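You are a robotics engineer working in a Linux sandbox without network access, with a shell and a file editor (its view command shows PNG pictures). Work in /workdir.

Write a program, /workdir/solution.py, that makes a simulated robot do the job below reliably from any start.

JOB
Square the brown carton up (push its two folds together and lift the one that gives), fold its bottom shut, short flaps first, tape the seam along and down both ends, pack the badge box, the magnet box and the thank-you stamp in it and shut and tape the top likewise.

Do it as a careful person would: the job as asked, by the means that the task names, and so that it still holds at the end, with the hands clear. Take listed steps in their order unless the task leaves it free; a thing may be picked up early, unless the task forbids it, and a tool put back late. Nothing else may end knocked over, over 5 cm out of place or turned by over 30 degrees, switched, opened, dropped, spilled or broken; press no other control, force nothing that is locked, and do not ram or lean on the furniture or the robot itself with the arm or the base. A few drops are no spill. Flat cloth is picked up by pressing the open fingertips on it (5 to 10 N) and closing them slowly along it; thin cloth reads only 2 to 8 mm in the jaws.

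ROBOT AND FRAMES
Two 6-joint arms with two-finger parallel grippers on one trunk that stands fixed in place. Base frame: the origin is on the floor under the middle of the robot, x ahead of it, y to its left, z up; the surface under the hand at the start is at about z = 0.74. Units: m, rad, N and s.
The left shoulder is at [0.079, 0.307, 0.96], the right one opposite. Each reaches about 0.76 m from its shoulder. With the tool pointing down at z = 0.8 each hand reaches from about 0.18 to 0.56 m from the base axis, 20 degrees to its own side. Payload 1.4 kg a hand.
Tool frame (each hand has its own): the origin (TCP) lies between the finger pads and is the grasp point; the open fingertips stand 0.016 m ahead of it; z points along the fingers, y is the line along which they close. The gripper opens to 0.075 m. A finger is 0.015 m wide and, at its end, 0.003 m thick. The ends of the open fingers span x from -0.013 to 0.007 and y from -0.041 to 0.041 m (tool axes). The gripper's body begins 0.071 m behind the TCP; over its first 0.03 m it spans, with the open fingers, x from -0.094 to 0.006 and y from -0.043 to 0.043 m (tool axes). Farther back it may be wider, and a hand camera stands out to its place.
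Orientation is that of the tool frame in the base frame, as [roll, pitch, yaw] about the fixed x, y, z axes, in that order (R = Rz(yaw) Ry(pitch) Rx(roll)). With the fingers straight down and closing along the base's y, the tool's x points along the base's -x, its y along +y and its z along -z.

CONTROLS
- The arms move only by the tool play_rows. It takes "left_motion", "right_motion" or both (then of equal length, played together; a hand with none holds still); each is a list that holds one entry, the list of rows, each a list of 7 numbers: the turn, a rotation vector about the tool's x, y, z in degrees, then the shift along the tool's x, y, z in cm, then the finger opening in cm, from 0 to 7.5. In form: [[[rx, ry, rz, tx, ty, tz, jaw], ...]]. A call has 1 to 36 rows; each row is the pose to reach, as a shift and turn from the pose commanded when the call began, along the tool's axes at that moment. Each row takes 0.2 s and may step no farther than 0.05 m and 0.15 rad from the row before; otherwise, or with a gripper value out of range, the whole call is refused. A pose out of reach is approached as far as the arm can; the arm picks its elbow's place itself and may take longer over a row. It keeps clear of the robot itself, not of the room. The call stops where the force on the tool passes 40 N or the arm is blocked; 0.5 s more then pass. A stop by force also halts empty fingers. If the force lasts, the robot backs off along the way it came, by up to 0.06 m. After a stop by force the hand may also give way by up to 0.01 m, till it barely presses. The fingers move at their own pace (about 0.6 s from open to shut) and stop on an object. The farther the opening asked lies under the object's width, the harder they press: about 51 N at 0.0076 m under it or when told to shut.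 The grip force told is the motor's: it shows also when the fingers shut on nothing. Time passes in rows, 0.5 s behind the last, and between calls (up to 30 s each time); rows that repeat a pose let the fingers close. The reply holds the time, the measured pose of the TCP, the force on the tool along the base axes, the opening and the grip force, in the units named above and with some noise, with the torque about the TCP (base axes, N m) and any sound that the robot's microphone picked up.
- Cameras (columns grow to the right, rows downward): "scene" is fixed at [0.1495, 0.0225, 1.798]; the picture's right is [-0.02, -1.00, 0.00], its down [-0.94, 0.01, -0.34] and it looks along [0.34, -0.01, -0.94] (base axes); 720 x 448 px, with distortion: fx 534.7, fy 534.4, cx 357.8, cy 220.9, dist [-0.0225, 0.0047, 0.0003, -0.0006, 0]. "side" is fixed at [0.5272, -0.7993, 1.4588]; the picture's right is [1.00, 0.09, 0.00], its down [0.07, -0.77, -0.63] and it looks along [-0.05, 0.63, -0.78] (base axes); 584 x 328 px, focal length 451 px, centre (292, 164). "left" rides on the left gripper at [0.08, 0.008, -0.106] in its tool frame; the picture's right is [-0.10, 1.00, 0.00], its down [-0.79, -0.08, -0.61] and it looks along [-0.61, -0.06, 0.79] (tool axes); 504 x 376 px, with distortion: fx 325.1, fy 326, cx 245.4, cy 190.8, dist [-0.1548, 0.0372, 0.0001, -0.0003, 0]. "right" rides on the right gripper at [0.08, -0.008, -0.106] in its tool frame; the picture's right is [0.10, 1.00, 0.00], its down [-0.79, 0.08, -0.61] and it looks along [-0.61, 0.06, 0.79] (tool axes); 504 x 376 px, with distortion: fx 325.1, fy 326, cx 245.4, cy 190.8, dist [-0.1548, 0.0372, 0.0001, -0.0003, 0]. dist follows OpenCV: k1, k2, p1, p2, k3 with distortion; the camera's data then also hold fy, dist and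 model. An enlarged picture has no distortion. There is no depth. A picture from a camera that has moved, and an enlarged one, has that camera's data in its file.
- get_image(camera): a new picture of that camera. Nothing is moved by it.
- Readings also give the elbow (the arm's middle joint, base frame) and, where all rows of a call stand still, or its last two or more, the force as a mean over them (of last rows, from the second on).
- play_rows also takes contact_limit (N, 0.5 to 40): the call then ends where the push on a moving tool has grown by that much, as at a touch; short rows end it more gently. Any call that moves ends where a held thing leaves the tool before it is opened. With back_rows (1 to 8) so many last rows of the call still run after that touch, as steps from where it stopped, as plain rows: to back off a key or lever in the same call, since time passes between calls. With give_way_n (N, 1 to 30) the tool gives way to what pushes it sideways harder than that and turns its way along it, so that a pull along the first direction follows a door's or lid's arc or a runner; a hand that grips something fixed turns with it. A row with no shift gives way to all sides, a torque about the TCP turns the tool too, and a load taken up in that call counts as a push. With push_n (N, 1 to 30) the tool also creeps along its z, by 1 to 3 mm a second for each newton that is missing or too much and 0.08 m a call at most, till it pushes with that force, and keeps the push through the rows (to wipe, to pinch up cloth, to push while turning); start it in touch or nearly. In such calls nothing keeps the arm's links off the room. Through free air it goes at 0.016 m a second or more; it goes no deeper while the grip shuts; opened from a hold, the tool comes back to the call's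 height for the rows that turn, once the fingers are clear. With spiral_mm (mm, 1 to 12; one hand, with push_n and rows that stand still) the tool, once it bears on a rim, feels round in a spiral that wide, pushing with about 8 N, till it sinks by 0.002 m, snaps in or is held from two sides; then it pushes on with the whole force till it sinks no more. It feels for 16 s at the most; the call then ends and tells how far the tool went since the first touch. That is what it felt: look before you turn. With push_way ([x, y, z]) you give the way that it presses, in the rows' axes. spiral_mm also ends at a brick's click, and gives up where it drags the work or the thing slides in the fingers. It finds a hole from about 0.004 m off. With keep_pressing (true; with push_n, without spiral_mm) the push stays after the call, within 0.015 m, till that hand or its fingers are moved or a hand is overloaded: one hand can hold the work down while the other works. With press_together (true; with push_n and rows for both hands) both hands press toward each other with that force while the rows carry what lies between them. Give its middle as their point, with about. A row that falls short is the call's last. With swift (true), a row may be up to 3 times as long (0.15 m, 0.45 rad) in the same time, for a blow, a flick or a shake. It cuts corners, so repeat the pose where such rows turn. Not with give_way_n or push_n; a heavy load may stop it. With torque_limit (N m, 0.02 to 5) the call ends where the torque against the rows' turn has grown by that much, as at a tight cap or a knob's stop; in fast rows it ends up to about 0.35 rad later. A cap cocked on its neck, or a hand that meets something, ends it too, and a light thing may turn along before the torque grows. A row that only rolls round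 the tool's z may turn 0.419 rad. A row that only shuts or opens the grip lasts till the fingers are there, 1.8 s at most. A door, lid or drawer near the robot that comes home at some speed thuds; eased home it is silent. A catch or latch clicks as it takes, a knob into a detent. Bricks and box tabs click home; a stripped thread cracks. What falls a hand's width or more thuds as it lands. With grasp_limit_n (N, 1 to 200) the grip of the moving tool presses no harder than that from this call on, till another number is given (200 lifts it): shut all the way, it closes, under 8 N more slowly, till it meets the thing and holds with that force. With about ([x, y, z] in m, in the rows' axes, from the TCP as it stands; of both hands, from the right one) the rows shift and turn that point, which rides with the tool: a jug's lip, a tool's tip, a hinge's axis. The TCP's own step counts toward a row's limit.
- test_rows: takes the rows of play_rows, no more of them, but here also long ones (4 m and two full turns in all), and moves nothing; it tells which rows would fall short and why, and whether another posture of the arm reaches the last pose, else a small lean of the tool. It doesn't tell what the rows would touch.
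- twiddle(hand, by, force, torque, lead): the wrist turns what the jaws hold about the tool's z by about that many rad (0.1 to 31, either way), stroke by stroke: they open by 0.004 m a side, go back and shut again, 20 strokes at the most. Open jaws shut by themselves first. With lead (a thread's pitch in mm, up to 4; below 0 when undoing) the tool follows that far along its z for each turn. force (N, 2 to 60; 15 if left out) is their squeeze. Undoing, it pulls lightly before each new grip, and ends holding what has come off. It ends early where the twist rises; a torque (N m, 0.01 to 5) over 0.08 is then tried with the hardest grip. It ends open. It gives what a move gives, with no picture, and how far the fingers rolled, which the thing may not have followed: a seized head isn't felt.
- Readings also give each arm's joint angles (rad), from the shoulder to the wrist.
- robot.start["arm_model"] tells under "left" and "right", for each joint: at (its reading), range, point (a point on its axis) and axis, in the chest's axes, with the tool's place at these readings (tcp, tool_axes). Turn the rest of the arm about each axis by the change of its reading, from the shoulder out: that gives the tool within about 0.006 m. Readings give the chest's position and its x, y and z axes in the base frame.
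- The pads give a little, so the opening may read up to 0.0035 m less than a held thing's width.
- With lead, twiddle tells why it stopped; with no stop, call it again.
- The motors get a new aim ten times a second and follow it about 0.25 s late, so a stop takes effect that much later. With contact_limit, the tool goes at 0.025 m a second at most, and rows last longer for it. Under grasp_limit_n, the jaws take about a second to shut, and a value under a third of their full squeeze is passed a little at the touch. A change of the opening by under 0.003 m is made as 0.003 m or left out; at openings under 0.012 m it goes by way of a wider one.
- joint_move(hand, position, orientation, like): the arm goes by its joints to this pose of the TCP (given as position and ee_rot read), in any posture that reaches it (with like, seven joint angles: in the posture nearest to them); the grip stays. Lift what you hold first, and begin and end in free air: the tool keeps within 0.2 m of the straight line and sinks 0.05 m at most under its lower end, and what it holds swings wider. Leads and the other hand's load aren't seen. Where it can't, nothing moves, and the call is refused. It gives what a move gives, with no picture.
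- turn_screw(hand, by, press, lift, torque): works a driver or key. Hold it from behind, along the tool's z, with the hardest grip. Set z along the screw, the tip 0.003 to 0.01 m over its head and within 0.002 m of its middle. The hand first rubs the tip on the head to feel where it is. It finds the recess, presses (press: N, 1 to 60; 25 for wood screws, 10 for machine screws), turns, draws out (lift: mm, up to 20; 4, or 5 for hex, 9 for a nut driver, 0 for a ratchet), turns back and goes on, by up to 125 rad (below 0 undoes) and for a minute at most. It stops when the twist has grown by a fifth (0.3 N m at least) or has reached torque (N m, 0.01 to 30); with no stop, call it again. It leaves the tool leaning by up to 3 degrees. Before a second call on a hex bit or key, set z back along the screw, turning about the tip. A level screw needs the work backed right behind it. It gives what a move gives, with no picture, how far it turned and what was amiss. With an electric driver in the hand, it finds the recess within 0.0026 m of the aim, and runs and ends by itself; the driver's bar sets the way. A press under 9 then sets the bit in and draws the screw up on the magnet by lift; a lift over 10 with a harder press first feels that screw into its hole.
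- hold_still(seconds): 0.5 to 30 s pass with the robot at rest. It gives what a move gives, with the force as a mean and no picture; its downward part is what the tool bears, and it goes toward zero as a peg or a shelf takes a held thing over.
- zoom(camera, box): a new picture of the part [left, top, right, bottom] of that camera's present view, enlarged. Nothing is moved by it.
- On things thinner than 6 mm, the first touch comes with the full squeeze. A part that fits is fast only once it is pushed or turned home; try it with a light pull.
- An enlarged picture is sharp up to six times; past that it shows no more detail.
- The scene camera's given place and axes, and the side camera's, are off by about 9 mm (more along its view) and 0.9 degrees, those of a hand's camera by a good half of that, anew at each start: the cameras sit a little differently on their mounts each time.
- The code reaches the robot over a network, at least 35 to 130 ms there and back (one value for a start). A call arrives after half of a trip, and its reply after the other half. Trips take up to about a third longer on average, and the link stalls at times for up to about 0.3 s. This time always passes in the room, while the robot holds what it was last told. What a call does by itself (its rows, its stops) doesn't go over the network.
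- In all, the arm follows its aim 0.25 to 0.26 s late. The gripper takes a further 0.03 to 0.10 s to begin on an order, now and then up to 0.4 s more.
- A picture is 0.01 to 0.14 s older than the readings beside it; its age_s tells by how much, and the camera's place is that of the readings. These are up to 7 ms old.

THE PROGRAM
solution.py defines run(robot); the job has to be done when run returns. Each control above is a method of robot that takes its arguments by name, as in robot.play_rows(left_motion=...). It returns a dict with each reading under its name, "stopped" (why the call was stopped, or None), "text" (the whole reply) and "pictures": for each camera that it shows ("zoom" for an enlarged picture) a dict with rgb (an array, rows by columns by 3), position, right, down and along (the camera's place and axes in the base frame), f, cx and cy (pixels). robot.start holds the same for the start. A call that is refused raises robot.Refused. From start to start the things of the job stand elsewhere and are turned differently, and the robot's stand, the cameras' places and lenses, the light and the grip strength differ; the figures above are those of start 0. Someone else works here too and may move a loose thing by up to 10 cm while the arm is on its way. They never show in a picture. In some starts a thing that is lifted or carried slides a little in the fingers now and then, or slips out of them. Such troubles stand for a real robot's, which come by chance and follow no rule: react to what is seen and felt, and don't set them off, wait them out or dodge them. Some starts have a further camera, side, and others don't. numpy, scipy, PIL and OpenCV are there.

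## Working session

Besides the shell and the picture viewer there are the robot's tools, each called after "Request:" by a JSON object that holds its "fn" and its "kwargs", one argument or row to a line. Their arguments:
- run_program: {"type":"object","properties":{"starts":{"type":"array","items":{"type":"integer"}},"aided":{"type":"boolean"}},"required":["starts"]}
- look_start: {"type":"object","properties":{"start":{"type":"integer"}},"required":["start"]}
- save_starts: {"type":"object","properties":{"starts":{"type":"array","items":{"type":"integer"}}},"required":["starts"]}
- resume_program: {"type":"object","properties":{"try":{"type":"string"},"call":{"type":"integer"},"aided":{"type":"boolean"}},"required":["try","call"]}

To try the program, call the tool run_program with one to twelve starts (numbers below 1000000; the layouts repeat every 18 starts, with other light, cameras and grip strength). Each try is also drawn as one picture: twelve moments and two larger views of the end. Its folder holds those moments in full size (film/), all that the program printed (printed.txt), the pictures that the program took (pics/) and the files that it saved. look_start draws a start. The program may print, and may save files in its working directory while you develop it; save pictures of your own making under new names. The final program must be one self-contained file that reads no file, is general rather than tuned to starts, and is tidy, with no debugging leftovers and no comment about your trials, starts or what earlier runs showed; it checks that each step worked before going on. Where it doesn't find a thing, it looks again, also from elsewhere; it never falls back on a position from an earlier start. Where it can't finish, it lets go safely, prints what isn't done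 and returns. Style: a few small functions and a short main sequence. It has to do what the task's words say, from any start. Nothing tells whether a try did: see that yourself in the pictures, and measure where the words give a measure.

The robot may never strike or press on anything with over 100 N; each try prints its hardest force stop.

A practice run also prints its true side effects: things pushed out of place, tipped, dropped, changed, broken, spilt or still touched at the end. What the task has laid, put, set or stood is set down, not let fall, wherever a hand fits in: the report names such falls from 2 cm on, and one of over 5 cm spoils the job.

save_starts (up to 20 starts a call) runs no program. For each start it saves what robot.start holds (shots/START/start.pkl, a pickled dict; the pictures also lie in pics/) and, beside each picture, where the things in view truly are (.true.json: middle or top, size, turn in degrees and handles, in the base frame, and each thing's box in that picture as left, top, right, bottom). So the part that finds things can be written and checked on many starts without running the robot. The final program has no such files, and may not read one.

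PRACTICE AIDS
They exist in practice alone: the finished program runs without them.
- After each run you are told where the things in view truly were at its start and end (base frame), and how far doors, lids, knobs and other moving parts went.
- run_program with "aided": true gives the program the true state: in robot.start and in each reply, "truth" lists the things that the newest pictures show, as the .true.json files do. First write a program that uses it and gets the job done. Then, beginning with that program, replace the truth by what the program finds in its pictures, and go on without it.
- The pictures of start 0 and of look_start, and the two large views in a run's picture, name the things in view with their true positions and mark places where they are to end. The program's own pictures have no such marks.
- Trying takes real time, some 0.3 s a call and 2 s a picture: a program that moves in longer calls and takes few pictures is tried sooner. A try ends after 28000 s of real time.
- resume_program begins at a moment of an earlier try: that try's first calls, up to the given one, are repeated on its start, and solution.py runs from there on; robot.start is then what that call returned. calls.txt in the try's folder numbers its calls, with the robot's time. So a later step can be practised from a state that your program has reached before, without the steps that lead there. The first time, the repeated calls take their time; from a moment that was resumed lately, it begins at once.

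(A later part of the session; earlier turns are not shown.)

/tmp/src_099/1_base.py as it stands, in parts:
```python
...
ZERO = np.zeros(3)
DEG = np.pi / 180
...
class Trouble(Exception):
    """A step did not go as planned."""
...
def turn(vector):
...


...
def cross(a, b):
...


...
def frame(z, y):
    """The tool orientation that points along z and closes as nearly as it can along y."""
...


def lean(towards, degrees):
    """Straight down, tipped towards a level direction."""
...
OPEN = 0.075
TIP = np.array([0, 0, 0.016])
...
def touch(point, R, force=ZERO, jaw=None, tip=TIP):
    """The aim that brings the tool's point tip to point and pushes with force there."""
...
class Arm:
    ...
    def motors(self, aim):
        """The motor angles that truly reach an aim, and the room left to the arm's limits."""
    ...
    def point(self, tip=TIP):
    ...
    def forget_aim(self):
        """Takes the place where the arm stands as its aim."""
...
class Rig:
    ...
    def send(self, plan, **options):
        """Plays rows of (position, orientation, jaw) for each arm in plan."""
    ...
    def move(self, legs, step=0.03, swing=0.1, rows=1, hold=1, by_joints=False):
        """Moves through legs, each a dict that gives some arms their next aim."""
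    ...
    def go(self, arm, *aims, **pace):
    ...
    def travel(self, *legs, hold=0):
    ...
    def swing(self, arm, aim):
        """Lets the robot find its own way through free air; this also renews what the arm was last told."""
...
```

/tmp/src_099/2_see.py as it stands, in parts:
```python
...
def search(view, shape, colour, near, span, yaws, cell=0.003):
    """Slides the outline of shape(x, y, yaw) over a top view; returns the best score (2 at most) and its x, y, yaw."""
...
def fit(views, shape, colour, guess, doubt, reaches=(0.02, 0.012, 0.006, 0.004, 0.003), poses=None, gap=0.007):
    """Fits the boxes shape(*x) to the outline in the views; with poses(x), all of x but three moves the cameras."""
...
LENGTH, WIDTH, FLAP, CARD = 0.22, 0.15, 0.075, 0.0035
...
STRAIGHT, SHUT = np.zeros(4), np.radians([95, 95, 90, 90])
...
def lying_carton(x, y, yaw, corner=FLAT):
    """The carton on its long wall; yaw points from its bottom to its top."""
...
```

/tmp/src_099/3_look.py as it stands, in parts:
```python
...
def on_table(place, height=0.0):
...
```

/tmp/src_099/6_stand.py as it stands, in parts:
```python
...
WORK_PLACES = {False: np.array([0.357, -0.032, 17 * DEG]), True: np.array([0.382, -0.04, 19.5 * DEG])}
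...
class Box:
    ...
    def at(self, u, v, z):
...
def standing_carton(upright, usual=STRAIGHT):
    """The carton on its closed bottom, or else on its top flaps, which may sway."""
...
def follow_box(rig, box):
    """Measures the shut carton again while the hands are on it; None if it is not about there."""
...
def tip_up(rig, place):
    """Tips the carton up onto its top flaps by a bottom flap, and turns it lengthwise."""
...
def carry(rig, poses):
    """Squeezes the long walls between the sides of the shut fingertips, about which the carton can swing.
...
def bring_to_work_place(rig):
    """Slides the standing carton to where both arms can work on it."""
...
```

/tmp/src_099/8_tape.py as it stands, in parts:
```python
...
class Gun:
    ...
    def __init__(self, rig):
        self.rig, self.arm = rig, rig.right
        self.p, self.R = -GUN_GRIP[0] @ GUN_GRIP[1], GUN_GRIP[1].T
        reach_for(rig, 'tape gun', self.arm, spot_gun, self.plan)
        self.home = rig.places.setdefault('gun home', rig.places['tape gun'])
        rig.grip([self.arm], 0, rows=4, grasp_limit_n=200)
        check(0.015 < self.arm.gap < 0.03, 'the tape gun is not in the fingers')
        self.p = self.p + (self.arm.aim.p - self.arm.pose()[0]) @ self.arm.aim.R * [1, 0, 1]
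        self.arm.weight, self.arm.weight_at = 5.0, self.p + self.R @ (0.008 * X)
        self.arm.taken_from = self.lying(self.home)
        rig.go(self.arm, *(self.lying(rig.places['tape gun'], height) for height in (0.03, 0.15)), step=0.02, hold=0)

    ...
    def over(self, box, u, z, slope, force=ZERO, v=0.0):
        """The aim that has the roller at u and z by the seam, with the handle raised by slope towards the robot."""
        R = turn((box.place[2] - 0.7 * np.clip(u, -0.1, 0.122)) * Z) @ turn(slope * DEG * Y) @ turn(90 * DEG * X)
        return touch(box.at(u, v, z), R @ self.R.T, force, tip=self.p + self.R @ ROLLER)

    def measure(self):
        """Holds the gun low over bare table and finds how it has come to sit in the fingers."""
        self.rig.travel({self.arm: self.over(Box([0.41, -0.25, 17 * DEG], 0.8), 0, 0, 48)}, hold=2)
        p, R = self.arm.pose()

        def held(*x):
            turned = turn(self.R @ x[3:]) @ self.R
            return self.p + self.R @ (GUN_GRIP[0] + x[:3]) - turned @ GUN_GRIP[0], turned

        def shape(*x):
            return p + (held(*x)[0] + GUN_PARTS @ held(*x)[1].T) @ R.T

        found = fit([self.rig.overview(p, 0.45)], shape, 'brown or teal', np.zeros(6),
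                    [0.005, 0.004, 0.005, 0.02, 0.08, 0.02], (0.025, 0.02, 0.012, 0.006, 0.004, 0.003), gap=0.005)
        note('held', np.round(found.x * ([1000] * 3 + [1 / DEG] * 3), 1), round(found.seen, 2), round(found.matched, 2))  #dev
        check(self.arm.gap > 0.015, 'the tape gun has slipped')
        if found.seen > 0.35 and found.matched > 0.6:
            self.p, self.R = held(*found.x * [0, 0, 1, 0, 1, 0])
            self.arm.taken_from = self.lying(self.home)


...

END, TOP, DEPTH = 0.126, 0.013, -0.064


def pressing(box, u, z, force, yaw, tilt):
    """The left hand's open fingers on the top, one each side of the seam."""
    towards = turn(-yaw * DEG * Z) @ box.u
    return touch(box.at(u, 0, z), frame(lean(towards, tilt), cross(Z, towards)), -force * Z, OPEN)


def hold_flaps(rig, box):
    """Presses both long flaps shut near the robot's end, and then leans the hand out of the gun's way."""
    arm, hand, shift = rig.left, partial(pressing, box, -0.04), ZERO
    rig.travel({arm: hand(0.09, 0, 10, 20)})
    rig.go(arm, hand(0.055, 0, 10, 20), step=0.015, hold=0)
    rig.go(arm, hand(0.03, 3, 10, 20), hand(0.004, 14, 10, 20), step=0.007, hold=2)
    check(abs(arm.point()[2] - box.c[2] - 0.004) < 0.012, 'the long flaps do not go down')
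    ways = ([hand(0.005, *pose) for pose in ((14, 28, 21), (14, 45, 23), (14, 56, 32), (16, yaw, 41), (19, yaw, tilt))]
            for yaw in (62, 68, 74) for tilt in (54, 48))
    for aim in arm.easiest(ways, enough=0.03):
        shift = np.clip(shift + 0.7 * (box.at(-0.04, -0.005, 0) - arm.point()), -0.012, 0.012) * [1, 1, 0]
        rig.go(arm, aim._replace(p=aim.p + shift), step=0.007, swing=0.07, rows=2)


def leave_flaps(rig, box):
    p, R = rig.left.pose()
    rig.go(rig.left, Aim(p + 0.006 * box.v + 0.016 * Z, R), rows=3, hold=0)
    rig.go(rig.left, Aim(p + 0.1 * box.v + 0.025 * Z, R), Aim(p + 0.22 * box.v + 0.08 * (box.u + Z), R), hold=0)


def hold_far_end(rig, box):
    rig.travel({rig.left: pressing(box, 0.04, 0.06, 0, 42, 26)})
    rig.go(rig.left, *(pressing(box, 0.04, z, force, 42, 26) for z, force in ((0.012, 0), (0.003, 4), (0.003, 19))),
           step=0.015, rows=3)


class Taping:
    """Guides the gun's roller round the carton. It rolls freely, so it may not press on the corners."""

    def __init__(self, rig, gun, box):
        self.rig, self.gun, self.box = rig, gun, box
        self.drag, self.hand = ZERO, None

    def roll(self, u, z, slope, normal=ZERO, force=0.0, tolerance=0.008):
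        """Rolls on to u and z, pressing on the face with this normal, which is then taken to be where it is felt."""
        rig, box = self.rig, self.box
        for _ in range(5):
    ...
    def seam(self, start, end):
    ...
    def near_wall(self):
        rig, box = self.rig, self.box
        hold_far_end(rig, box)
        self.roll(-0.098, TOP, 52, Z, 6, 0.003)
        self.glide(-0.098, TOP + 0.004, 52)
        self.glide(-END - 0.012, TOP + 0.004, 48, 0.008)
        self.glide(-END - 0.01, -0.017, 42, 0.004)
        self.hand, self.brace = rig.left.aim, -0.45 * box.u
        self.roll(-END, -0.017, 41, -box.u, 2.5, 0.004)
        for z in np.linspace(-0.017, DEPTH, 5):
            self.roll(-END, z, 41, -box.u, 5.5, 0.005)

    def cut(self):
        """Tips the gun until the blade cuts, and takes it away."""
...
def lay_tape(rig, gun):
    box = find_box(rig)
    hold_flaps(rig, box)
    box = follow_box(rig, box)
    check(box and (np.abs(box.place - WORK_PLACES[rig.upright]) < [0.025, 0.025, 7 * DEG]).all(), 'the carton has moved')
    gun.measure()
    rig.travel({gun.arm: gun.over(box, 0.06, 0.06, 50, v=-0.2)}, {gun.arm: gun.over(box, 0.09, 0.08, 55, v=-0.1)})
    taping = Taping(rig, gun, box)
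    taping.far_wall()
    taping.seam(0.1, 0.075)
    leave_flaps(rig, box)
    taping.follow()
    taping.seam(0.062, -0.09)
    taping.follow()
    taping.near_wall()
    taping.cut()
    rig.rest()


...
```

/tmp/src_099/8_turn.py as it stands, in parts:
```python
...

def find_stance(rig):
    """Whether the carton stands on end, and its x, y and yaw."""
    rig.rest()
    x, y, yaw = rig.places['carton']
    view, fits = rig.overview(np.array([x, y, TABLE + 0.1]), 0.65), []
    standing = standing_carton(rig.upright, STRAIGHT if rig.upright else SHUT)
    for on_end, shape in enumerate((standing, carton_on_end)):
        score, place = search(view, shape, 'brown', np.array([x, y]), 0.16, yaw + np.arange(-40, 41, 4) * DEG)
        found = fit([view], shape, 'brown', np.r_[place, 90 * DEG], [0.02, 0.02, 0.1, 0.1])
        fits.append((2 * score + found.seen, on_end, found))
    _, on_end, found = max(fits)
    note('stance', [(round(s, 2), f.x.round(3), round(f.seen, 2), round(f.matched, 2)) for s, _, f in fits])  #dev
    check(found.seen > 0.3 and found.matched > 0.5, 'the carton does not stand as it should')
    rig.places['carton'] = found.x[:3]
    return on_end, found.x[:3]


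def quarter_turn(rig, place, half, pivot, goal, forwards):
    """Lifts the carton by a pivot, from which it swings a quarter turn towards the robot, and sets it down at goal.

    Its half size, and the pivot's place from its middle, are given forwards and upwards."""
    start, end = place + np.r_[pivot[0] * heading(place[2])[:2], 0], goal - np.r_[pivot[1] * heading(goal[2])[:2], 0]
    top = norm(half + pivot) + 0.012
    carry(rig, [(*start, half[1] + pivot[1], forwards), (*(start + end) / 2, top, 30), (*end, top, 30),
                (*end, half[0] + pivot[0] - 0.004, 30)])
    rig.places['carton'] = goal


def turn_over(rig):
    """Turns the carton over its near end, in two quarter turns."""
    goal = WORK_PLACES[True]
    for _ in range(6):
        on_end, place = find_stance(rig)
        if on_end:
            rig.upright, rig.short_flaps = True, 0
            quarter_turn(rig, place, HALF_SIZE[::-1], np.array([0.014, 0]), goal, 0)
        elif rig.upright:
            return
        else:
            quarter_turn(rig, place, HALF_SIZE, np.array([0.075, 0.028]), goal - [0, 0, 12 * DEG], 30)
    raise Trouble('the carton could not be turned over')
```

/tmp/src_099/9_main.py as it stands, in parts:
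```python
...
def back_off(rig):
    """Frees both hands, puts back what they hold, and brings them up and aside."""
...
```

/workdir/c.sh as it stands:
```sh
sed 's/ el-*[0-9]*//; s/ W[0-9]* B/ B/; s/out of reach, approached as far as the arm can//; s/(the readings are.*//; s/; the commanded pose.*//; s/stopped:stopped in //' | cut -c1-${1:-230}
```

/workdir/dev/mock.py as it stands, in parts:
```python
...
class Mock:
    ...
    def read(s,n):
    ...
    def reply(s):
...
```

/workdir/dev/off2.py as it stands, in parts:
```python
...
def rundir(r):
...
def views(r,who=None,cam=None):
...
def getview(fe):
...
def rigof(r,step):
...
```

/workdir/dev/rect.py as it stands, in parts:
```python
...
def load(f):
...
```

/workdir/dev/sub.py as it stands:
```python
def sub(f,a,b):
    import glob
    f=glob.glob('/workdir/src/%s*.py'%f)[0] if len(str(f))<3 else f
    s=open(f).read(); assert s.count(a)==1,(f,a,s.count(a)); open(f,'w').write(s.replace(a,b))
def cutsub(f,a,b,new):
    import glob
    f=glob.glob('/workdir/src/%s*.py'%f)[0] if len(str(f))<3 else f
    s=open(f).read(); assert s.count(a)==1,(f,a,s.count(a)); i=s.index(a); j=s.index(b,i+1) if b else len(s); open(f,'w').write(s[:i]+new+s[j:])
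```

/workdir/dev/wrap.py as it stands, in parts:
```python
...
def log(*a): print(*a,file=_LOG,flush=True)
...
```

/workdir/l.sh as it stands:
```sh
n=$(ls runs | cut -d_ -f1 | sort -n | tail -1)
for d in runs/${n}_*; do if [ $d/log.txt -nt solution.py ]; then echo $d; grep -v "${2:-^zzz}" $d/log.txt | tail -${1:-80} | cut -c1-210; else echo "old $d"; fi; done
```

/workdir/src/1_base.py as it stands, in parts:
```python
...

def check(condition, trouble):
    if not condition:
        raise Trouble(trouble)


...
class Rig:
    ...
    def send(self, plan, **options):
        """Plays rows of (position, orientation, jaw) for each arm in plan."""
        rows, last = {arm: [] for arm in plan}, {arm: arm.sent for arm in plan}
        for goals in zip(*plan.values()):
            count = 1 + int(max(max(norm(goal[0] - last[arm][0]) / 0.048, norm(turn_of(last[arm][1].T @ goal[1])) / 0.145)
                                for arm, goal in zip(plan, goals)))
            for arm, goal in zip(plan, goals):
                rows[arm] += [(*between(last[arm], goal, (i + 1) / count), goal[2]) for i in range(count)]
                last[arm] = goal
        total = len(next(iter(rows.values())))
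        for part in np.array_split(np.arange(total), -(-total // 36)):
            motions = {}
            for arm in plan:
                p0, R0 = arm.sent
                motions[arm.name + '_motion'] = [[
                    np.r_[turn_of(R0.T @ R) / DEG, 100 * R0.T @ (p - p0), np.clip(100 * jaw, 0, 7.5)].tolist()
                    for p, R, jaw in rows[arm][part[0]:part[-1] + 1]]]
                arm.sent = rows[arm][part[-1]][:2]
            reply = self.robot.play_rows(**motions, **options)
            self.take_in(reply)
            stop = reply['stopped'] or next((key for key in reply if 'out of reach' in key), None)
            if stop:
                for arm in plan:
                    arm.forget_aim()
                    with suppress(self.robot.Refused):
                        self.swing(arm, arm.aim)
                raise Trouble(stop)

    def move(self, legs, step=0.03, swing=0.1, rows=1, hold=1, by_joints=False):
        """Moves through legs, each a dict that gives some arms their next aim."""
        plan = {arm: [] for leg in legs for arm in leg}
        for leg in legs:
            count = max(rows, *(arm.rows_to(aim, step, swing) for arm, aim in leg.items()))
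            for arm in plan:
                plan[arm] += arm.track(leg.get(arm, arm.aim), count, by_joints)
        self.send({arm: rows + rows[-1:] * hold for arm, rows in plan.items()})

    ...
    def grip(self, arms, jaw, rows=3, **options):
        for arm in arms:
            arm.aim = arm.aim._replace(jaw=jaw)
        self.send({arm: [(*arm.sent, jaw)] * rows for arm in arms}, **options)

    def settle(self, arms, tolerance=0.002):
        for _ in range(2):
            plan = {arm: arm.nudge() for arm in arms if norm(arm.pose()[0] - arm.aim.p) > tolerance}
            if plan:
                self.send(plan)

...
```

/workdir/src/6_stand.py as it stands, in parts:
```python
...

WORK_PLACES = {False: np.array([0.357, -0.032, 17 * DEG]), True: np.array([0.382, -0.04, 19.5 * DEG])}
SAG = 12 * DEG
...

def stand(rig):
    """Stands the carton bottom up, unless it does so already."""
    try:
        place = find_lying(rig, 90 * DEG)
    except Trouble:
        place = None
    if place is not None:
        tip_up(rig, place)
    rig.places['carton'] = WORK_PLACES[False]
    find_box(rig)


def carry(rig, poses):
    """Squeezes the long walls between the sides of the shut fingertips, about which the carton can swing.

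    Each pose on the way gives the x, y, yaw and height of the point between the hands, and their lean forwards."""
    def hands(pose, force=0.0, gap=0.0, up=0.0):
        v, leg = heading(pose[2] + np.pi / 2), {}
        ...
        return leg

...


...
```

```bash
cd /workdir && python3 - <<'E'
exec(open('dev/sub.py').read())
sub(1,'''def check(condition, trouble):''','''class OutOfReach(Trouble):
    """An arm has stopped short of where it was sent."""


def check(condition, trouble):''')
cutsub(1,"            stop = reply['stopped'] or next(","    def move(",'''            short = next((key for key in reply if 'out of reach' in key), None)
            if reply['stopped'] or short:
                for arm in self.arms if reply['stopped'] else plan:
                    arm.forget_aim()
                    with suppress(self.robot.Refused):
                        self.swing(arm, arm.aim)
                raise Trouble(reply['stopped']) if reply['stopped'] else OutOfReach(short)

''')
sub(1,'''        self.send({arm: [(*arm.sent, jaw)] * rows for arm in arms}, **options)
''','''        for _ in range(2):
            with suppress(OutOfReach):
                return self.send({arm: [(*arm.sent, jaw)] * rows for arm in arms}, **options)
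''')
sub(6,"True: np.array([0.382, -0.04, 19.5 * DEG])","True: np.array([0.388, -0.04, 19.5 * DEG])")
cutsub(6,"def stand(rig):","def carry(",'''def find_stance(rig, *guesses):
    """Which of several shapes, each about at a place, the carton has; and its x, y and yaw then."""
    rig.rest()
    view, fits = rig.overview(on_table(rig.places['carton'], 0.1), 0.65), []
    for which, (shape, near) in enumerate(guesses):
        score, place = search(view, shape, 'brown', near[:2], 0.16, near[2] + np.arange(-40, 41, 4) * DEG)
        found = fit([view], shape, 'brown', np.r_[place, 90 * DEG], [0.02, 0.02, 0.1, 0.1])
        fits.append((2 * score + found.seen, which, found))
    _, which, found = max(fits)
    note('stance', [(round(s, 2), f.x.round(3), round(f.seen, 2), round(f.matched, 2)) for s, _, f in fits])  #dev
    check(found.seen > 0.3 and found.matched > 0.5, 'the carton does not stand as it should')
    rig.places['carton'] = found.x[:3]
    return which, found.x[:3]


def stand(rig):
    """Stands the carton bottom up."""
    for _ in range(3):
        stands, place = find_stance(rig, (lambda x, y, yaw, corner=90 * DEG: lying_carton(x, y, yaw, corner),
                                          rig.places['carton']), (standing_carton(False), WORK_PLACES[False]))
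        if stands:
            return
        tip_up(rig, place)
    raise Trouble('the carton does not stay on end')


''')
f='/workdir/src/8_turn.py'
cutsub(f,"def find_stance(rig):","def quarter_turn","")
sub(f,"        on_end, place = find_stance(rig)\n","""        shapes = standing_carton(rig.upright, STRAIGHT if rig.upright else SHUT), carton_on_end
        on_end, place = find_stance(rig, *((shape, rig.places['carton']) for shape in shapes))
""")
E
cat > /tmp/t3.py <<'E'
exec(open('dev/off2.py').read())
def note(*a,**k): print(*a)
class R0:
    def rest(s): pass
    def overview(s,*a): return s.v
for r in ['99:11','99:12','99:13','99:14','99:15','99:16','98:8','98:9','98:10','94:0','94:2','94:3','94:6','94:7','94:17']:
    V=views(r); A,st=rigof(r,'stand'); n=pickle.load(open(rundir(r)+'/snaps.pkl','rb'))['stand'][0]
    V=[x for x in V if x[1]['n']>n][:2]
    for fe in V:
        rig=R0(); rig.places=dict(st['places']); rig.v=getview(fe); print(r,fe[1]['who'],end=' ')
        try: find_stance(rig, (lambda x, y, yaw, corner=90 * DEG: lying_carton(x, y, yaw, corner),rig.places['carton']), (standing_carton(False), WORK_PLACES[False]))
        except Trouble as t: print(t)
E
python3 /tmp/t3.py | sed 's/array//g; s/np.float64//g' | cut -c1-190
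```

```text
99:11 find_lying stance [(4.82, ([ 0.38 , -0.011,  0.042,  1.541]), 0.96, 0.97), (2.09, ([ 0.368, -0.045,  0.043,  1.582]), 0.49, 0.92)]
99:11 find_box stance [(2.27, ([ 0.359, -0.002,  0.318,  1.622]), 0.55, 0.81), (3.92, ([ 0.353, -0.026,  0.318,  1.532]), 0.64, 0.79)]
99:12 find_lying stance [(4.06, ([0.387, 0.001, 0.098, 1.62 ]), 0.5, 0.75), (1.71, ([ 0.401, -0.006,  0.099,  1.565]), 0.25, 0.86)]
99:12 find_box stance [(1.51, ([ 0.353, -0.02 ,  0.288,  1.648]), 0.27, 0.9), (3.6, ([ 0.373, -0.019,  0.288,  1.485]), 0.61, 0.76)]
99:13 find_lying stance [(3.48, ([ 0.394,  0.029, -0.003,  1.563]), 0.51, 0.8), (1.31, ([ 0.413, -0.003, -0.036,  1.534]), 0.19, 0.81)]
99:13 find_lying stance [(0.89, ([ 0.351, -0.013,  0.616,  1.572]), 0.03, 0.35), (3.6, ([ 0.358, -0.026,  0.29 ,  1.553]), 0.67, 0.89)]
99:14 find_lying stance [(4.85, ([0.394, 0.002, 0.044, 1.569]), 0.99, 1.0), (1.96, ([0.38 , 0.002, 0.048, 1.551]), 0.33, 0.81)]
99:14 find_box stance [(2.76, ([ 0.373, -0.047,  0.311,  1.731]), 0.43, 0.84), (3.97, ([ 0.354, -0.029,  0.315,  1.51 ]), 0.7, 0.79)]
99:15 find_lying stance [(4.83, ([0.387, 0.002, 0.005, 1.558]), 0.97, 0.99), (1.87, ([0.36 , 0.006, 0.004, 1.612]), 0.21, 0.68)]
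99:15 find_box stance [(1.7, ([ 0.373, -0.005,  0.115,  1.396]), 0.13, 0.42), (4.23, ([ 0.353, -0.021,  0.301,  1.543]), 0.83, 0.87)]
99:16 find_lying stance [(4.79, ([ 0.395, -0.007, -0.005,  1.575]), 0.94, 0.99), (1.73, ([ 0.369, -0.033, -0.001,  1.567]), 0.21, 0.67)]
99:16 find_lying stance [(2.17, ([ 0.371, -0.006,  0.291,  1.51 ]), 0.31, 0.7), (3.96, ([ 0.354, -0.029,  0.291,  1.558]), 0.71, 0.84)]
98:8 find_lying stance [(4.84, ([0.392, 0.005, 0.141, 1.575]), 0.98, 1.0), (1.88, ([0.382, 0.003, 0.144, 1.598]), 0.22, 0.6)]
98:8 find_box stance [(2.98, ([ 0.359, -0.04 ,  0.312,  1.612]), 0.37, 0.8), (4.03, ([ 0.352, -0.028,  0.314,  1.589]), 0.76, 0.84)]
98:9 find_lying stance [(4.64, ([ 0.393, -0.007,  0.058,  1.61 ]), 0.79, 0.85), (1.87, ([ 0.375, -0.015,  0.048,  1.593]), 0.25, 0.65)]
98:9 find_box stance [(2.71, ([ 0.386, -0.059,  0.32 ,  1.509]), 0.6, 0.87), (3.99, ([ 0.362, -0.025,  0.329,  1.575]), 0.69, 0.81)]
98:10 find_lying stance [(4.8, ([0.393, 0.015, 0.016, 1.556]), 0.97, 0.99), (1.92, ([0.363, 0.01 , 0.017, 1.573]), 0.23, 0.81)]
98:10 find_box stance [(3.26, ([ 0.385, -0.045,  0.318,  1.704]), 0.55, 0.77), (3.84, ([ 0.362, -0.027,  0.322,  1.491]), 0.66, 0.77)]
94:0 find_lying stance [(4.81, ([0.392, 0.005, 0.05 , 1.556]), 0.96, 0.99), (1.75, ([ 0.369, -0.016,  0.05 ,  1.569]), 0.21, 0.66)]
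94:0 find_box stance [(2.15, ([ 0.39 , -0.06 ,  0.299,  1.545]), 0.45, 0.93), (3.81, ([ 0.36 , -0.03 ,  0.309,  1.553]), 0.68, 0.89)]
94:2 find_lying stance [(4.39, ([0.392, 0.006, 0.064, 1.561]), 0.85, 0.99), (1.45, ([ 0.371, -0.015,  0.064,  1.411]), 0.16, 0.63)]
94:2 find_box stance [(2.21, ([ 0.387, -0.053,  0.304,  1.607]), 0.49, 0.89), (3.79, ([ 0.364, -0.026,  0.309,  1.561]), 0.68, 0.8)]
94:3 find_lying stance [(4.76, ([ 0.393, -0.002, -0.037,  1.576]), 0.92, 0.99), (1.71, ([ 0.359,  0.014, -0.04 ,  1.583]), 0.21, 0.7)]
94:3 find_box stance [(1.71, ([ 0.376, -0.029,  0.11 ,  1.559]), 0.07, 0.45), (4.23, ([ 0.352, -0.02 ,  0.291,  1.54 ]), 0.76, 0.82)]
94:6 find_lying stance [(4.83, ([0.392, 0.004, 0.068, 1.571]), 0.99, 1.0), (1.92, ([0.373, 0.003, 0.067, 1.477]), 0.2, 0.59)]
94:6 find_box stance [(3.55, ([ 0.372, -0.05 ,  0.291,  1.706]), 0.62, 0.94), (4.18, ([ 0.353, -0.03 ,  0.305,  1.538]), 0.77, 0.83)]
94:7 find_lying stance [(4.77, ([ 0.406, -0.001, -0.032,  1.561]), 0.95, 0.99), (1.9, ([ 0.387, -0.008, -0.032,  1.596]), 0.24, 0.63)]
94:7 find_box stance [(2.68, ([ 0.369, -0.032,  0.303,  1.611]), 0.39, 0.9), (4.31, ([ 0.359, -0.028,  0.32 ,  1.539]), 0.78, 0.81)]
94:17 find_lying stance [(3.91, ([ 0.4  , -0.01 ,  0.027,  1.565]), 0.76, 0.98), (1.42, ([0.373, 0.004, 0.031, 1.761]), 0.17, 0.81)]
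94:17 find_box stance [(1.89, ([ 0.508, -0.014,  0.286,  1.519]), 0.35, 0.99), (3.57, ([ 0.358, -0.032,  0.285,  1.565]), 0.61, 0.75)]
```

```bash
cd /workdir && python3 - <<'E'
exec(open('dev/sub.py').read())
f='/workdir/src/8_tape.py'
cutsub(f,"def pressing(","def leave_flaps",'''def pressing(box, u, z, force, yaw, tilt):
    """The left hand's open fingers on the top, one each side of the seam."""
    towards = turn(-yaw * DEG * Z) @ box.u
    return touch(box.at(u, 0, z), frame(lean(towards, tilt), cross(Z, towards)), -force * Z, OPEN, FINGER_EDGE)


def hold_flaps(rig, box):
    """Presses both long flaps shut near the robot's end, and then leans the hand out of the gun's way."""
    arm, hand, shift = rig.left, partial(pressing, box, -0.04), ZERO

    def on_flaps(angle):
        """The hand turns as it goes down, so that its fingertips come in towards the seam with the flaps."""
        apart = min((WIDTH / 2 - 0.055 * np.sin(angle * DEG)) / 0.039, 0.97)
        force = np.interp(angle, [min(np.mean(box.long_flaps), 82), 90], [0, 14])
        return hand(0.002 + 0.055 * np.cos(angle * DEG), force, np.arccos(apart) / DEG, 20)

    rig.travel({arm: hand(0.09, 0, 14, 20)})
    rig.go(arm, on_flaps(10), step=0.015, hold=0)
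    for aims in ([*map(on_flaps, (42, 50, 58, 66))], [*map(on_flaps, (74, 82, 90))], [hand(0.002, 15, 60, 30)],
                 [hand(0.002, 16, 60, 40)], [hand(0.002, 18, 60, 49)]):
        rig.go(arm, *(aim._replace(p=aim.p + shift) for aim in aims), step=0.007, swing=0.07)
        miss = aims[-1].p + aims[-1].R @ FINGER_EDGE - arm.point(FINGER_EDGE)
        check(abs(miss[2]) < 0.015 and abs(miss @ box.v) < 0.017, 'the long flaps do not go down')
        shift = np.clip(shift + 0.6 * miss, -0.01, 0.01) * [1, 1, 0]


''')
sub(f,"END, TOP, DEPTH = 0.126, 0.013, -0.064\n","END, TOP, DEPTH = 0.126, 0.013, -0.064\nFINGER_EDGE = TIP + 0.004 * X\n")
cutsub(f,"    rig.go(rig.left, *(pressing(box, 0.04, z, force, 42, 26)","\n\nclass Taping",'''    for z, force in (0.03, 0), (0.012, 0), (0.001, 4), (0.001, 19):
        rig.go(rig.left, pressing(box, 0.04, z, force, 42, 26), step=0.015, rows=2)
        check(rig.left.point(FINGER_EDGE)[2] < box.c[2] + z + 0.012, 'a long flap has come up')
''')
sub(f,"        R = turn((box.place[2] - 0.7 * np.clip(u, -0.1, 0.122)) * Z) @ turn(slope * DEG * Y) @ turn(90 * DEG * X)\n",
"""        yaw = box.place[2] + np.interp(u, [-0.1, 0.122], [self.twist, -5 * DEG])
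        R = turn(yaw * Z) @ turn(slope * DEG * Y) @ turn(90 * DEG * X)
""")
sub(f,"        self.rig, self.arm = rig, rig.right\n","        self.rig, self.arm, self.twist = rig, rig.right, 4 * DEG\n")
sub(f,'''    def measure(self):''','''    def choose_twist(self, box):
        """Twists the gun just enough for the wrist to reach the near wall; more brings the camera to the shoulder."""
        for self.twist in np.arange(9) * DEG:
            if self.arm.motors(self.over(box, -END, DEPTH, 41, 5.5 * box.u))[1] > 0.07:
                return

    def measure(self):''')
sub(f,"""        hold_far_end(rig, box)
""","""        hold_far_end(rig, box)
        self.gun.choose_twist(box)
""")
sub(f,"""        for z in np.linspace(-0.017, DEPTH, 5):
            self.roll(-END, z, 41, -box.u, 5.5, 0.005)
""","""        for z in np.linspace(-0.017, DEPTH, 5):
            with suppress(OutOfReach):
                self.roll(-END, z, 41, -box.u, 5.5, 0.005)
""")
sub(f,"[0.025, 0.025, 7 * DEG]","[0.02, 0.025, 7 * DEG]")
E
cat > dev/t_hold.py <<'E'

def holdtest(rig):
    for i in range(3):
        try:
            box=bring_to_work_place(rig)
            hold_flaps(rig,box)
            b=follow_box(rig,box)
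            leave_flaps(rig,b or box)
        except Trouble as t:
            log('TROUBLE',t); back_off(rig)
E
python3 - <<'E'
s=open('/workdir/dev/hl.py').read()
open('/workdir/dev/hl.py','w').write(s)
E
grep -n "def fold_long_flaps" -A8 src/7_fold.py | head -3; for s in 12 13 14; do ./mk.py -r 99:$s tape2 ; done
```

```text
78:def fold_long_flaps(rig):
79-    """Creases both long flaps, so that they stay bent in far enough for one hand to press them shut."""
80-    for left in range(4, -1, -1):
099_start12 call 424
099_start13 call 432
099_start14 call 448
```

```bash
cd /workdir && ./mk.py -r 99:14 tape2 -s holdtest dev/t_hold.py
```

```text
099_start14 call 448
```

Request:
{"fn": "resume_program", "kwargs": {
  "try": "099_start14",
  "call": 448,
  "aided": true
}}

```text
start 14: the program ran to its end; ended at 749 s after 15 calls; force stops 0; side effects: none; picture: runs/102_start14/film.png
truly, at the start (base frame, m): badge box middle [0.451, -0.01, 0.755], turned -33.0 degrees; brown carton inside top [0.414, -0.192, 0.818], turned -112.0 degrees; magnet box middle [0.436, 0.163, 0.757], turned 96.0 degrees; thank-you stamp middle [0.701, 0.06, 0.752], turned -178.0 degrees; brown carton front bottom flap middle [0.373, -0.175, 0.742], turned to 0.0 degrees (shut 90.0, open 0.0); brown carton left bottom flap middle [0.39, -0.144, 0.748], turned to 0.0 degrees (shut 90.0, open 0.0); brown carton back bottom flap middle [0.318, -0.314, 0.751], turned to 0.0 degrees (shut 90.0, open 0.0); brown carton left wall middle [0.469, -0.175, 0.748], turned to 2.0 degrees (shut 90.0, open 0.0); brown carton back wall middle [0.4, -0.347, 0.751], turned to 178.0 degrees (shut 90.0, open 0.0); brown carton front top flap middle [0.538, -0.241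, 0.742], turned to 0.0 degrees (shut 90.0, open 0.0); brown carton left top flap middle [0.548, -0.207, 0.748], turned to 0.0 degrees (shut 90.0, open 0.0); brown carton back top flap middle [0.483, -0.38, 0.751], turned to 0.0 degrees (shut 90.0, open 0.0)
truly, at the end (base frame, m): brown carton middle [0.382, 0.084, 0.742], turned -88.0 degrees; badge box middle [0.391, -0.005, 0.768], turned 19.0 degrees; brown carton inside top [0.337, 0.082, 0.818], turned -88.0 degrees; magnet box middle [0.407, -0.069, 0.77], turned -161.0 degrees; thank-you stamp middle [0.703, 0.048, 0.752], turned 178.0 degrees; brown carton left bottom flap middle [0.296, 0.116, 0.748], turned to 0.1 degrees (shut 90.0, open 0.0); brown carton left wall middle [0.381, 0.119, 0.748], turned to 2.0 degrees (shut 90.0, open 0.0); brown carton right wall middle [0.388, -0.101, 0.744], turned to 2.0 degrees (shut 90.0, open 0.0); brown carton front bottom flap middle [0.293, 0.081, 0.742], turned to 0.0 degrees (shut 90.0, open 0.0); brown carton back bottom flap middle [0.298, -0.069, 0.751], turned to 0.2 degrees (shut 90.0, open 0.0); brown carton left top flap middle [0.466, 0.122, 0.748], turned to 0.1 degrees (shut 90.0, open 0.0)
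truly, parts that move: brown carton front bottom flap turns from 90 (shut) to 0 (open) degrees: 0 at the start, -0.1 to 0 on the way, 0 at the end; brown carton left bottom flap turns from 90 (shut) to 0 (open) degrees: 0 at the start, 0 to 0.1 on the way, 0.1 at the end; brown carton back bottom flap turns from 90 (shut) to 0 (open) degrees: 0 at the start, 0 to 0.2 on the way, 0.2 at the end; brown carton left wall turns from 90 (shut) to 0 (open) degrees: 2 at the start, 2 to 2 on the way, 2 at the end; brown carton back wall turns from 90 (shut) to 0 (open) degrees: 178 at the start, 178 to 178 on the way, 178 at the end; brown carton front top flap turns from 90 (shut) to 0 (open) degrees: 0 at the start, 0 to 0.2 on the way, 0.1 at the end; brown carton left top flap turns from 90 (shut) to 0 (open) degrees: 0 at the start, 0 to 0.1 on the way, 0.1 at the end; brown carton back top flap turns from 90 (shut) to 0 (open) degrees: 0 at the start, 0 to 0.2 on the way, 0.2 at the end
```

```bash
cd /workdir && python3 dev/hl.py 102 | cut -c1-260; python3 dev/drift.py 102; ./l.sh 60 "pic \|rest" | ./c.sh 170
```

```text
runs/102_start14
== holdtest #448 727s C[380 -34 792] az19 B93/90/90/90 T98/96/36/45
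  box [370 -27] [4 89 0 95 95 41 -6] 0.33 0.58 true C[418 60 770] az19 B0/90/0/0 T0/96/36/45
TROUBLE the carton does not stand as it should
#450 737s let_go C[418 60 770] az19 B0/90/0/0 T0/96/36/45
#451 739s let_go C[418 60 770] az19 B0/90/0/0 T0/96/36/45
#452 740s back_off C[418 60 770] az19 B0/90/0/0 T0/96/36/45
#453 740s back_off C[418 60 770] az19 B0/90/0/0 T0/96/36/45
  box [370 -29] [4 89 0 95 95 43 -5] 0.33 0.6 true C[418 60 770] az19 B0/90/0/0 T0/96/36/45
TROUBLE the carton does not stand as it should
#455 742s let_go C[418 60 770] az19 B0/90/0/0 T0/96/36/45
#456 743s let_go C[418 60 770] az19 B0/90/0/0 T0/96/36/45
#457 744s back_off C[418 60 770] az19 B0/90/0/0 T0/96/36/45
#458 745s back_off C[418 60 770] az19 B0/90/0/0 T0/96/36/45
  box [370 -28] [4 89 0 95 95 43 -5] 0.34 0.6 true C[418 60 770] az19 B0/90/0/0 T0/96/36/45
TROUBLE the carton does not stand as it should
#460 746s let_go C[418 60 770] az19 B0/90/0/0 T0/96/36/45
#461 748s let_go C[418 60 770] az19 B0/90/0/0 T0/96/36/45
#462 749s back_off C[418 60 770] az19 B0/90/0/0 T0/96/36/45
#463 750s back_off C[418 60 770] az19 B0/90/0/0 T0/96/36/45
== end #463 750s C[418 60 770] az19 B0/90/0/0 T0/96/36/45
```

```bash
cd /workdir && ./mk.py -r 99:12 tape2 -s holdtest dev/t_hold.py
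```

```text
099_start12 call 424
```

Request:
{"fn": "resume_program", "kwargs": {
  "try": "099_start12",
  "call": 424,
  "aided": true
}}

```text
start 12: the program ran to its end; ended at 778 s after 62 calls; force stops 0; side effects: none; picture: runs/103_start12/film.png
truly, at the start (base frame, m): brown carton middle [0.426, -0.145, 0.742], turned -75.0 degrees; badge box middle [0.31, 0.207, 0.755], turned 26.0 degrees; brown carton inside top [0.383, -0.156, 0.818], turned -75.0 degrees; magnet box middle [0.451, 0.061, 0.757], turned 89.0 degrees; thank-you stamp middle [0.601, 0.12, 0.752], turned 119.0 degrees; brown carton left bottom flap middle [0.335, -0.132, 0.748], turned to 0.0 degrees (shut 90.0, open 0.0); brown carton front bottom flap middle [0.341, -0.167, 0.742], turned to 0.0 degrees (shut 90.0, open 0.0); brown carton left wall middle [0.418, -0.111, 0.748], turned to 2.0 degrees (shut 90.0, open 0.0); brown carton back bottom flap middle [0.379, -0.312, 0.751], turned to 0.0 degrees (shut 90.0, open 0.0); brown carton back wall middle [0.465, -0.29, 0.751], turned to 178.0 degrees (shut 90.0, open 0.0); brown carton left top flap middle [0.5, -0.089, 0.748], turned to 0.0 degrees (shut 90.0, open 0.0); brown carton front top flap middle [0.512, -0.122, 0.742], turned to 0.0 degrees (shut 90.0, open 0.0); brown carton back top flap middle [0.55, -0.267, 0.751], turned to 0.0 degrees (shut 90.0, open 0.0); teal tape gun middle [0.445, -0.499, 0.769], turned 24.0 degrees
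truly, at the end (base frame, m): brown carton middle [0.388, 0.108, 0.792], turned -14.0 degrees; badge box middle [0.388, 0.059, 0.761], turned -12.0 degrees; brown carton inside top [0.369, 0.033, 0.748], turned -14.0 degrees; magnet box middle [0.372, -0.001, 0.765], turned 166.0 degrees; thank-you stamp middle [0.384, 0.058, 0.788], turned 166.0 degrees; brown carton front top flap middle [0.381, 0.08, 0.869], turned to 47.8 degrees (shut 90.0, open 0.0); brown carton left top flap middle [0.301, 0.052, 0.836], turned to 94.4 degrees (shut 90.0, open 0.0); brown carton left wall middle [0.264, 0.06, 0.792], turned to 87.5 degrees (shut 90.0, open 0.0); brown carton back top flap middle [0.364, -0.013, 0.866], turned to 53.1 degrees (shut 90.0, open 0.0); brown carton right top flap middle [0.444, 0.013, 0.835], turned to 96.9 degrees (shut 90.0, open 0.0); brown carton front bottom flap middle [0.379, 0.071, 0.742], turned to 90.1 degrees (shut 90.0, open 0.0); brown carton left bottom flap middle [0.301, 0.052, 0.745], turned to 89.8 degrees (shut 90.0, open 0.0); brown carton right wall middle [0.481, 0.005, 0.792], turned to 87.5 degrees (shut 90.0, open 0.0); brown carton back wall middle [0.357, -0.043, 0.792], turned to 92.5 degrees (shut 90.0, open 0.0); brown carton back bottom flap middle [0.366, -0.006, 0.742], turned to 90.1 degrees (shut 90.0, open 0.0); teal tape gun middle [0.444, -0.503, 0.769], turned 24.0 degrees
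truly, parts that move: brown carton left bottom flap turns from 90 (shut) to 0 (open) degrees: 0 at the start, 0 to 166.3 on the way, 89.8 at the end; brown carton front bottom flap turns from 90 (shut) to 0 (open) degrees: 0 at the start, 0 to 90.5 on the way, 90.1 at the end; brown carton left wall turns from 90 (shut) to 0 (open) degrees: 2 at the start, 2 to 135 on the way, 87.5 at the end; brown carton back bottom flap turns from 90 (shut) to 0 (open) degrees: 0 at the start, -21.5 to 90.4 on the way, 90.1 at the end; brown carton back wall turns from 90 (shut) to 0 (open) degrees: 178 at the start, 45 to 178 on the way, 92.5 at the end; brown carton left top flap turns from 90 (shut) to 0 (open) degrees: 0 at the start, 0 to 162.6 on the way, 94.4 at the end; brown carton front top flap turns from 90 (shut) to 0 (open) degrees: 0 at the start, -0.8 to 90.4 on the way, 47.8 at the end; brown carton back top flap turns from 90 (shut) to 0 (open) degrees: 0 at the start, -1 to 90.5 on the way, 53.1 at the end
```

```bash
cd /workdir && python3 dev/hl.py 103 | cut -c1-260; ./l.sh 50 "pic \|rest" | ./c.sh 170
```

```text
runs/103_start12
#433 681s carry |l[345 100 859] e[7 -2 4]2d F[1 -1 0] g0 |r[443 -184 852] e[5 -3 -3]1d F[-1 0 -1] g0 C[386 -41 792] az19 B90/90/90/90 T94/97/43/45
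  box [385 -41] [20 91 0 95 95 41 51] 0.83 0.92 true C[386 -41 792] az19 B90/90/90/90 T94/97/43/45
#436 687s hold_flaps |l[348 -58 933] e[-4 -3 -3]1d F[-2 3 -1] g75 C[386 -41 792] az19 B90/90/90/90 T94/97/43/45
#437 689s hold_flaps |l[348 -55 901] e[-3 -1 -1]1d F[1 -2 1] g75 C[386 -41 792] az19 B90/90/90/90 T94/97/43/45
#438 692s hold_flaps |l[347 -58 864] e[-4 -2 -6]1d F[1 -3 5] g75 C[386 -41 792] az19 B90/90/90/90 T94/97/66/70
#439 694s hold_flaps |l[347 -58 842] e[-6 -3 -6]2d F[-1 -3 18] g75 C[386 -41 792] az19 B90/90/90/90 T94/97/90/90
#440 695s hold_flaps |l[346 -57 845] e[-8 -2 -3]2d F[-1 -4 15] g75 C[386 -41 792] az19 B90/90/90/90 T94/97/90/89
#441 697s hold_flaps |l[345 -56 846] e[-11 -2 -3]2d F[-1 -3 15] g75 C[386 -41 792] az19 B90/90/90/90 T94/97/90/89
#442 698s hold_flaps |l[348 -51 844] e[-11 3 -5]2d F[0 -1 16] g75 C[386 -41 792] az19 B90/90/90/90 T94/97/90/90
  box [385 -40] [19 91 0 95 95 90 90] 0.39 0.66 true C[386 -41 792] az19 B90/90/90/90 T94/97/90/90
#444 700s leave_flaps |l[344 -48 864] e[-2 -3 4]1d F[-1 0 1] g75 C[385 -40 792] az19 B90/90/90/90 T94/97/66/75
#445 702s leave_flaps |l[352 186 928] e[3 2 4]2d F[0 -1 -2] g75 C[369 34 792] az-13 B90/90/90/90 T94/97/45/52
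  box [369 32] [-13 91 0 95 95 38 58] 0.85 0.92 true C[369 34 792] az-13 B90/90/90/90 T94/97/45/52
#448 707s carry |l[396 181 849] e[-7 2 -5]2d F[0 0 1] g0 |r[322 -119 843] e[-13 -4 -10]3d F[0 0 1] g0 C[369 34 792] az-13 B90/90/90/90 T94/97/45/52
#449 709s carry |l[389 118 815] e[0 0 0]0d F[2 1 0] g0 |r[348 -54 815] e[-1 1 0]0d F[-3 -1 1] g0 C[369 34 792] az-13 B90/90/90/90 T94/97/45/52
#450 711s carry |l[385 109 814] e[-3 -1 -1]0d F[4 5 -2] g0 |r[350 -44 816] e[-1 3 1]1d F[-3 -7 1] g0 C[369 34 792] az-13 B90/90/90/90 T94/97/45/52
#451 715s carry |l[359 32 814] e[-2 -3 -1]1d F[0 3 -1] g0 |r[413 -113 814] e[-2 3 0]0d F[-1 -4 0] g0 C[387 -38 792] az18 B90/90/90/90 T94/97/45/52
#452 716s carry |l[358 37 816] e[-2 -3 1]1d F[1 -2 -1] g0 |r[415 -120 813] e[-1 0 -1]1d F[-2 1 0] g0 C[387 -38 792] az18 B90/90/90/90 T94/97/45/52
#453 717s carry |l[344 98 861] e[6 -4 6]2d F[1 -2 0] g0 |r[442 -185 851] e[4 -4 -3]1d F[0 1 -1] g0 C[387 -38 792] az18 B90/90/90/90 T94/97/45/52
  box [387 -38] [18 91 0 95 95 44 58] 0.79 0.88 true C[387 -38 792] az18 B90/90/90/90 T94/97/45/52
#456 724s hold_flaps |l[349 -53 935] e[-3 -2 0]1d F[-3 3 -2] g74 C[387 -38 792] az18 B90/90/90/90 T94/97/45/52
#457 725s hold_flaps |l[348 -49 899] e[-4 1 -3]1d F[1 -3 0] g74 C[387 -38 792] az18 B90/90/90/90 T94/97/45/52
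#458 728s hold_flaps |l[350 -54 864] e[-2 -1 -6]1d F[1 -2 3] g75 C[387 -38 792] az18 B90/90/90/90 T94/97/66/70
#459 730s hold_flaps |l[349 -55 842] e[-4 -2 -6]2d F[-1 -2 17] g74 C[387 -38 792] az18 B90/90/90/90 T94/97/90/90
#460 732s hold_flaps |l[347 -53 845] e[-6 -1 -4]1d F[0 -4 14] g74 C[387 -38 792] az18 B90/90/90/90 T94/97/90/90
#461 733s hold_flaps |l[347 -52 846] e[-9 0 -3]2d F[0 -2 15] g74 C[387 -38 792] az18 B90/90/90/90 T94/97/90/90
#462 734s hold_flaps |l[348 -47 844] e[-10 5 -5]2d F[-1 -1 17] g74 C[387 -38 792] az18 B90/90/90/90 T94/97/90/90
  box [386 -37] [18 91 0 95 95 90 90] 0.41 0.7 true C[387 -38 792] az18 B90/90/90/90 T94/97/90/90
#464 736s leave_flaps |l[344 -45 864] e[-2 -3 3]1d F[0 -1 1] g75 C[387 -38 792] az18 B90/90/90/90 T94/97/67/75
#465 739s leave_flaps |l[355 189 925] e[0 2 1]1d F[0 -1 -1] g74 C[370 41 792] az-18 B90/90/90/90 T94/97/46/53
  box [371 40] [-18 91 0 95 95 42 57] 0.89 0.89 true C[370 41 792] az-18 B90/90/90/90 T94/97/46/53
#468 744s carry |l[414 183 850] e[-2 0 -5]1d F[0 0 1] g0 |r[320 -107 849] e[-4 -3 -6]1d F[0 0 2] g0 C[370 41 792] az-18 B90/90/90/90 T94/97/46/53
#469 746s carry |l[396 125 812] e[-1 1 -3]1d F[3 0 -2] g0 |r[338 -48 810] e[-5 -4 -4]1d F[-2 -2 0] g0 C[370 41 792] az-18 B90/90/90/90 T94/97/46/53
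#470 747s carry |l[398 124 814] e[0 0 0]0d F[2 -1 0] g0 |r[342 -45 813] e[-1 -1 -1]0d F[-1 -1 1] g0 C[370 41 792] az-18 B90/90/90/90 T94/97/46/53
#471 749s carry |l[394 115 814] e[-2 -1 0]0d F[5 5 -2] g0 |r[345 -34 817] e[-1 3 2]1d F[-4 -8 0] g0 C[371 41 792] az-18 B90/90/90/90 T94/97/46/53
#472 753s carry |l[359 32 816] e[-2 -3 2]1d F[1 4 -3] g0 |r[414 -112 815] e[-1 4 0]1d F[0 -4 0] g0 C[387 -37 793] az18 B90/90/90/90 T94/97/46/53
#473 754s carry |l[358 37 817] e[-2 -3 3]1d F[2 -2 -1] g0 |r[416 -120 815] e[-1 1 1]1d F[-3 0 1] g0 C[387 -37 792] az18 B90/90/90/90 T94/97/46/53
#474 756s carry |l[346 97 862] e[8 -4 7]3d F[1 -1 0] g0 |r[446 -184 852] e[8 -2 -2]1d F[0 1 -1] g0 C[387 -37 792] az18 B90/90/90/90 T94/97/46/53
  box [386 -38] [19 91 0 95 95 45 59] 0.79 0.88 true C[387 -37 792] az18 B90/90/90/90 T94/97/46/53
#477 763s hold_flaps |l[351 -54 934] e[-1 -4 -2]1d F[-1 3 -1] g75 C[387 -37 792] az18 B90/90/90/90 T94/97/46/53
#478 764s hold_flaps |l[349 -49 896] e[-3 1 -6]1d F[3 -4 1] g75 C[387 -37 792] az18 B90/90/90/90 T94/97/46/53
#479 767s hold_flaps |l[349 -53 863] e[-2 -1 -7]1d F[2 -3 5] g75 C[387 -37 792] az18 B90/90/90/90 T94/97/66/71
#480 769s hold_flaps |l[349 -53 842] e[-4 -1 -6]2d F[0 -2 18] g75 C[387 -37 792] az18 B90/90/90/90 T94/97/90/90
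#481 770s hold_flaps |l[347 -53 845] e[-7 0 -3]1d F[0 -3 14] g75 C[387 -37 792] az18 B90/90/90/90 T94/97/90/90
#482 772s hold_flaps |l[347 -51 846] e[-9 1 -3]1d F[0 -2 16] g75 C[387 -37 792] az18 B90/90/90/90 T94/97/90/90
#483 773s hold_flaps |l[348 -49 844] e[-10 4 -5]2d F[0 0 17] g75 C[387 -37 792] az18 B90/90/90/90 T94/97/90/90
  box [386 -37] [18 92 0 95 95 90 90] 0.44 0.75 true C[387 -37 792] az18 B90/90/90/90 T94/97/90/90
#485 775s leave_flaps |l[343 -44 864] e[-3 -1 3]1d F[0 -1 1] g75 C[387 -37 792] az18 B90/90/90/90 T94/97/66/75
#486 778s leave_flaps |l[355 187 926] e[3 1 1]2d F[1 0 -2] g75 C[373 33 792] az-15 B90/90/90/90 T94/97/48/53
== end #486 778s C[373 33 792] az-15 B90/90/90/90 T94/97/48/53
```

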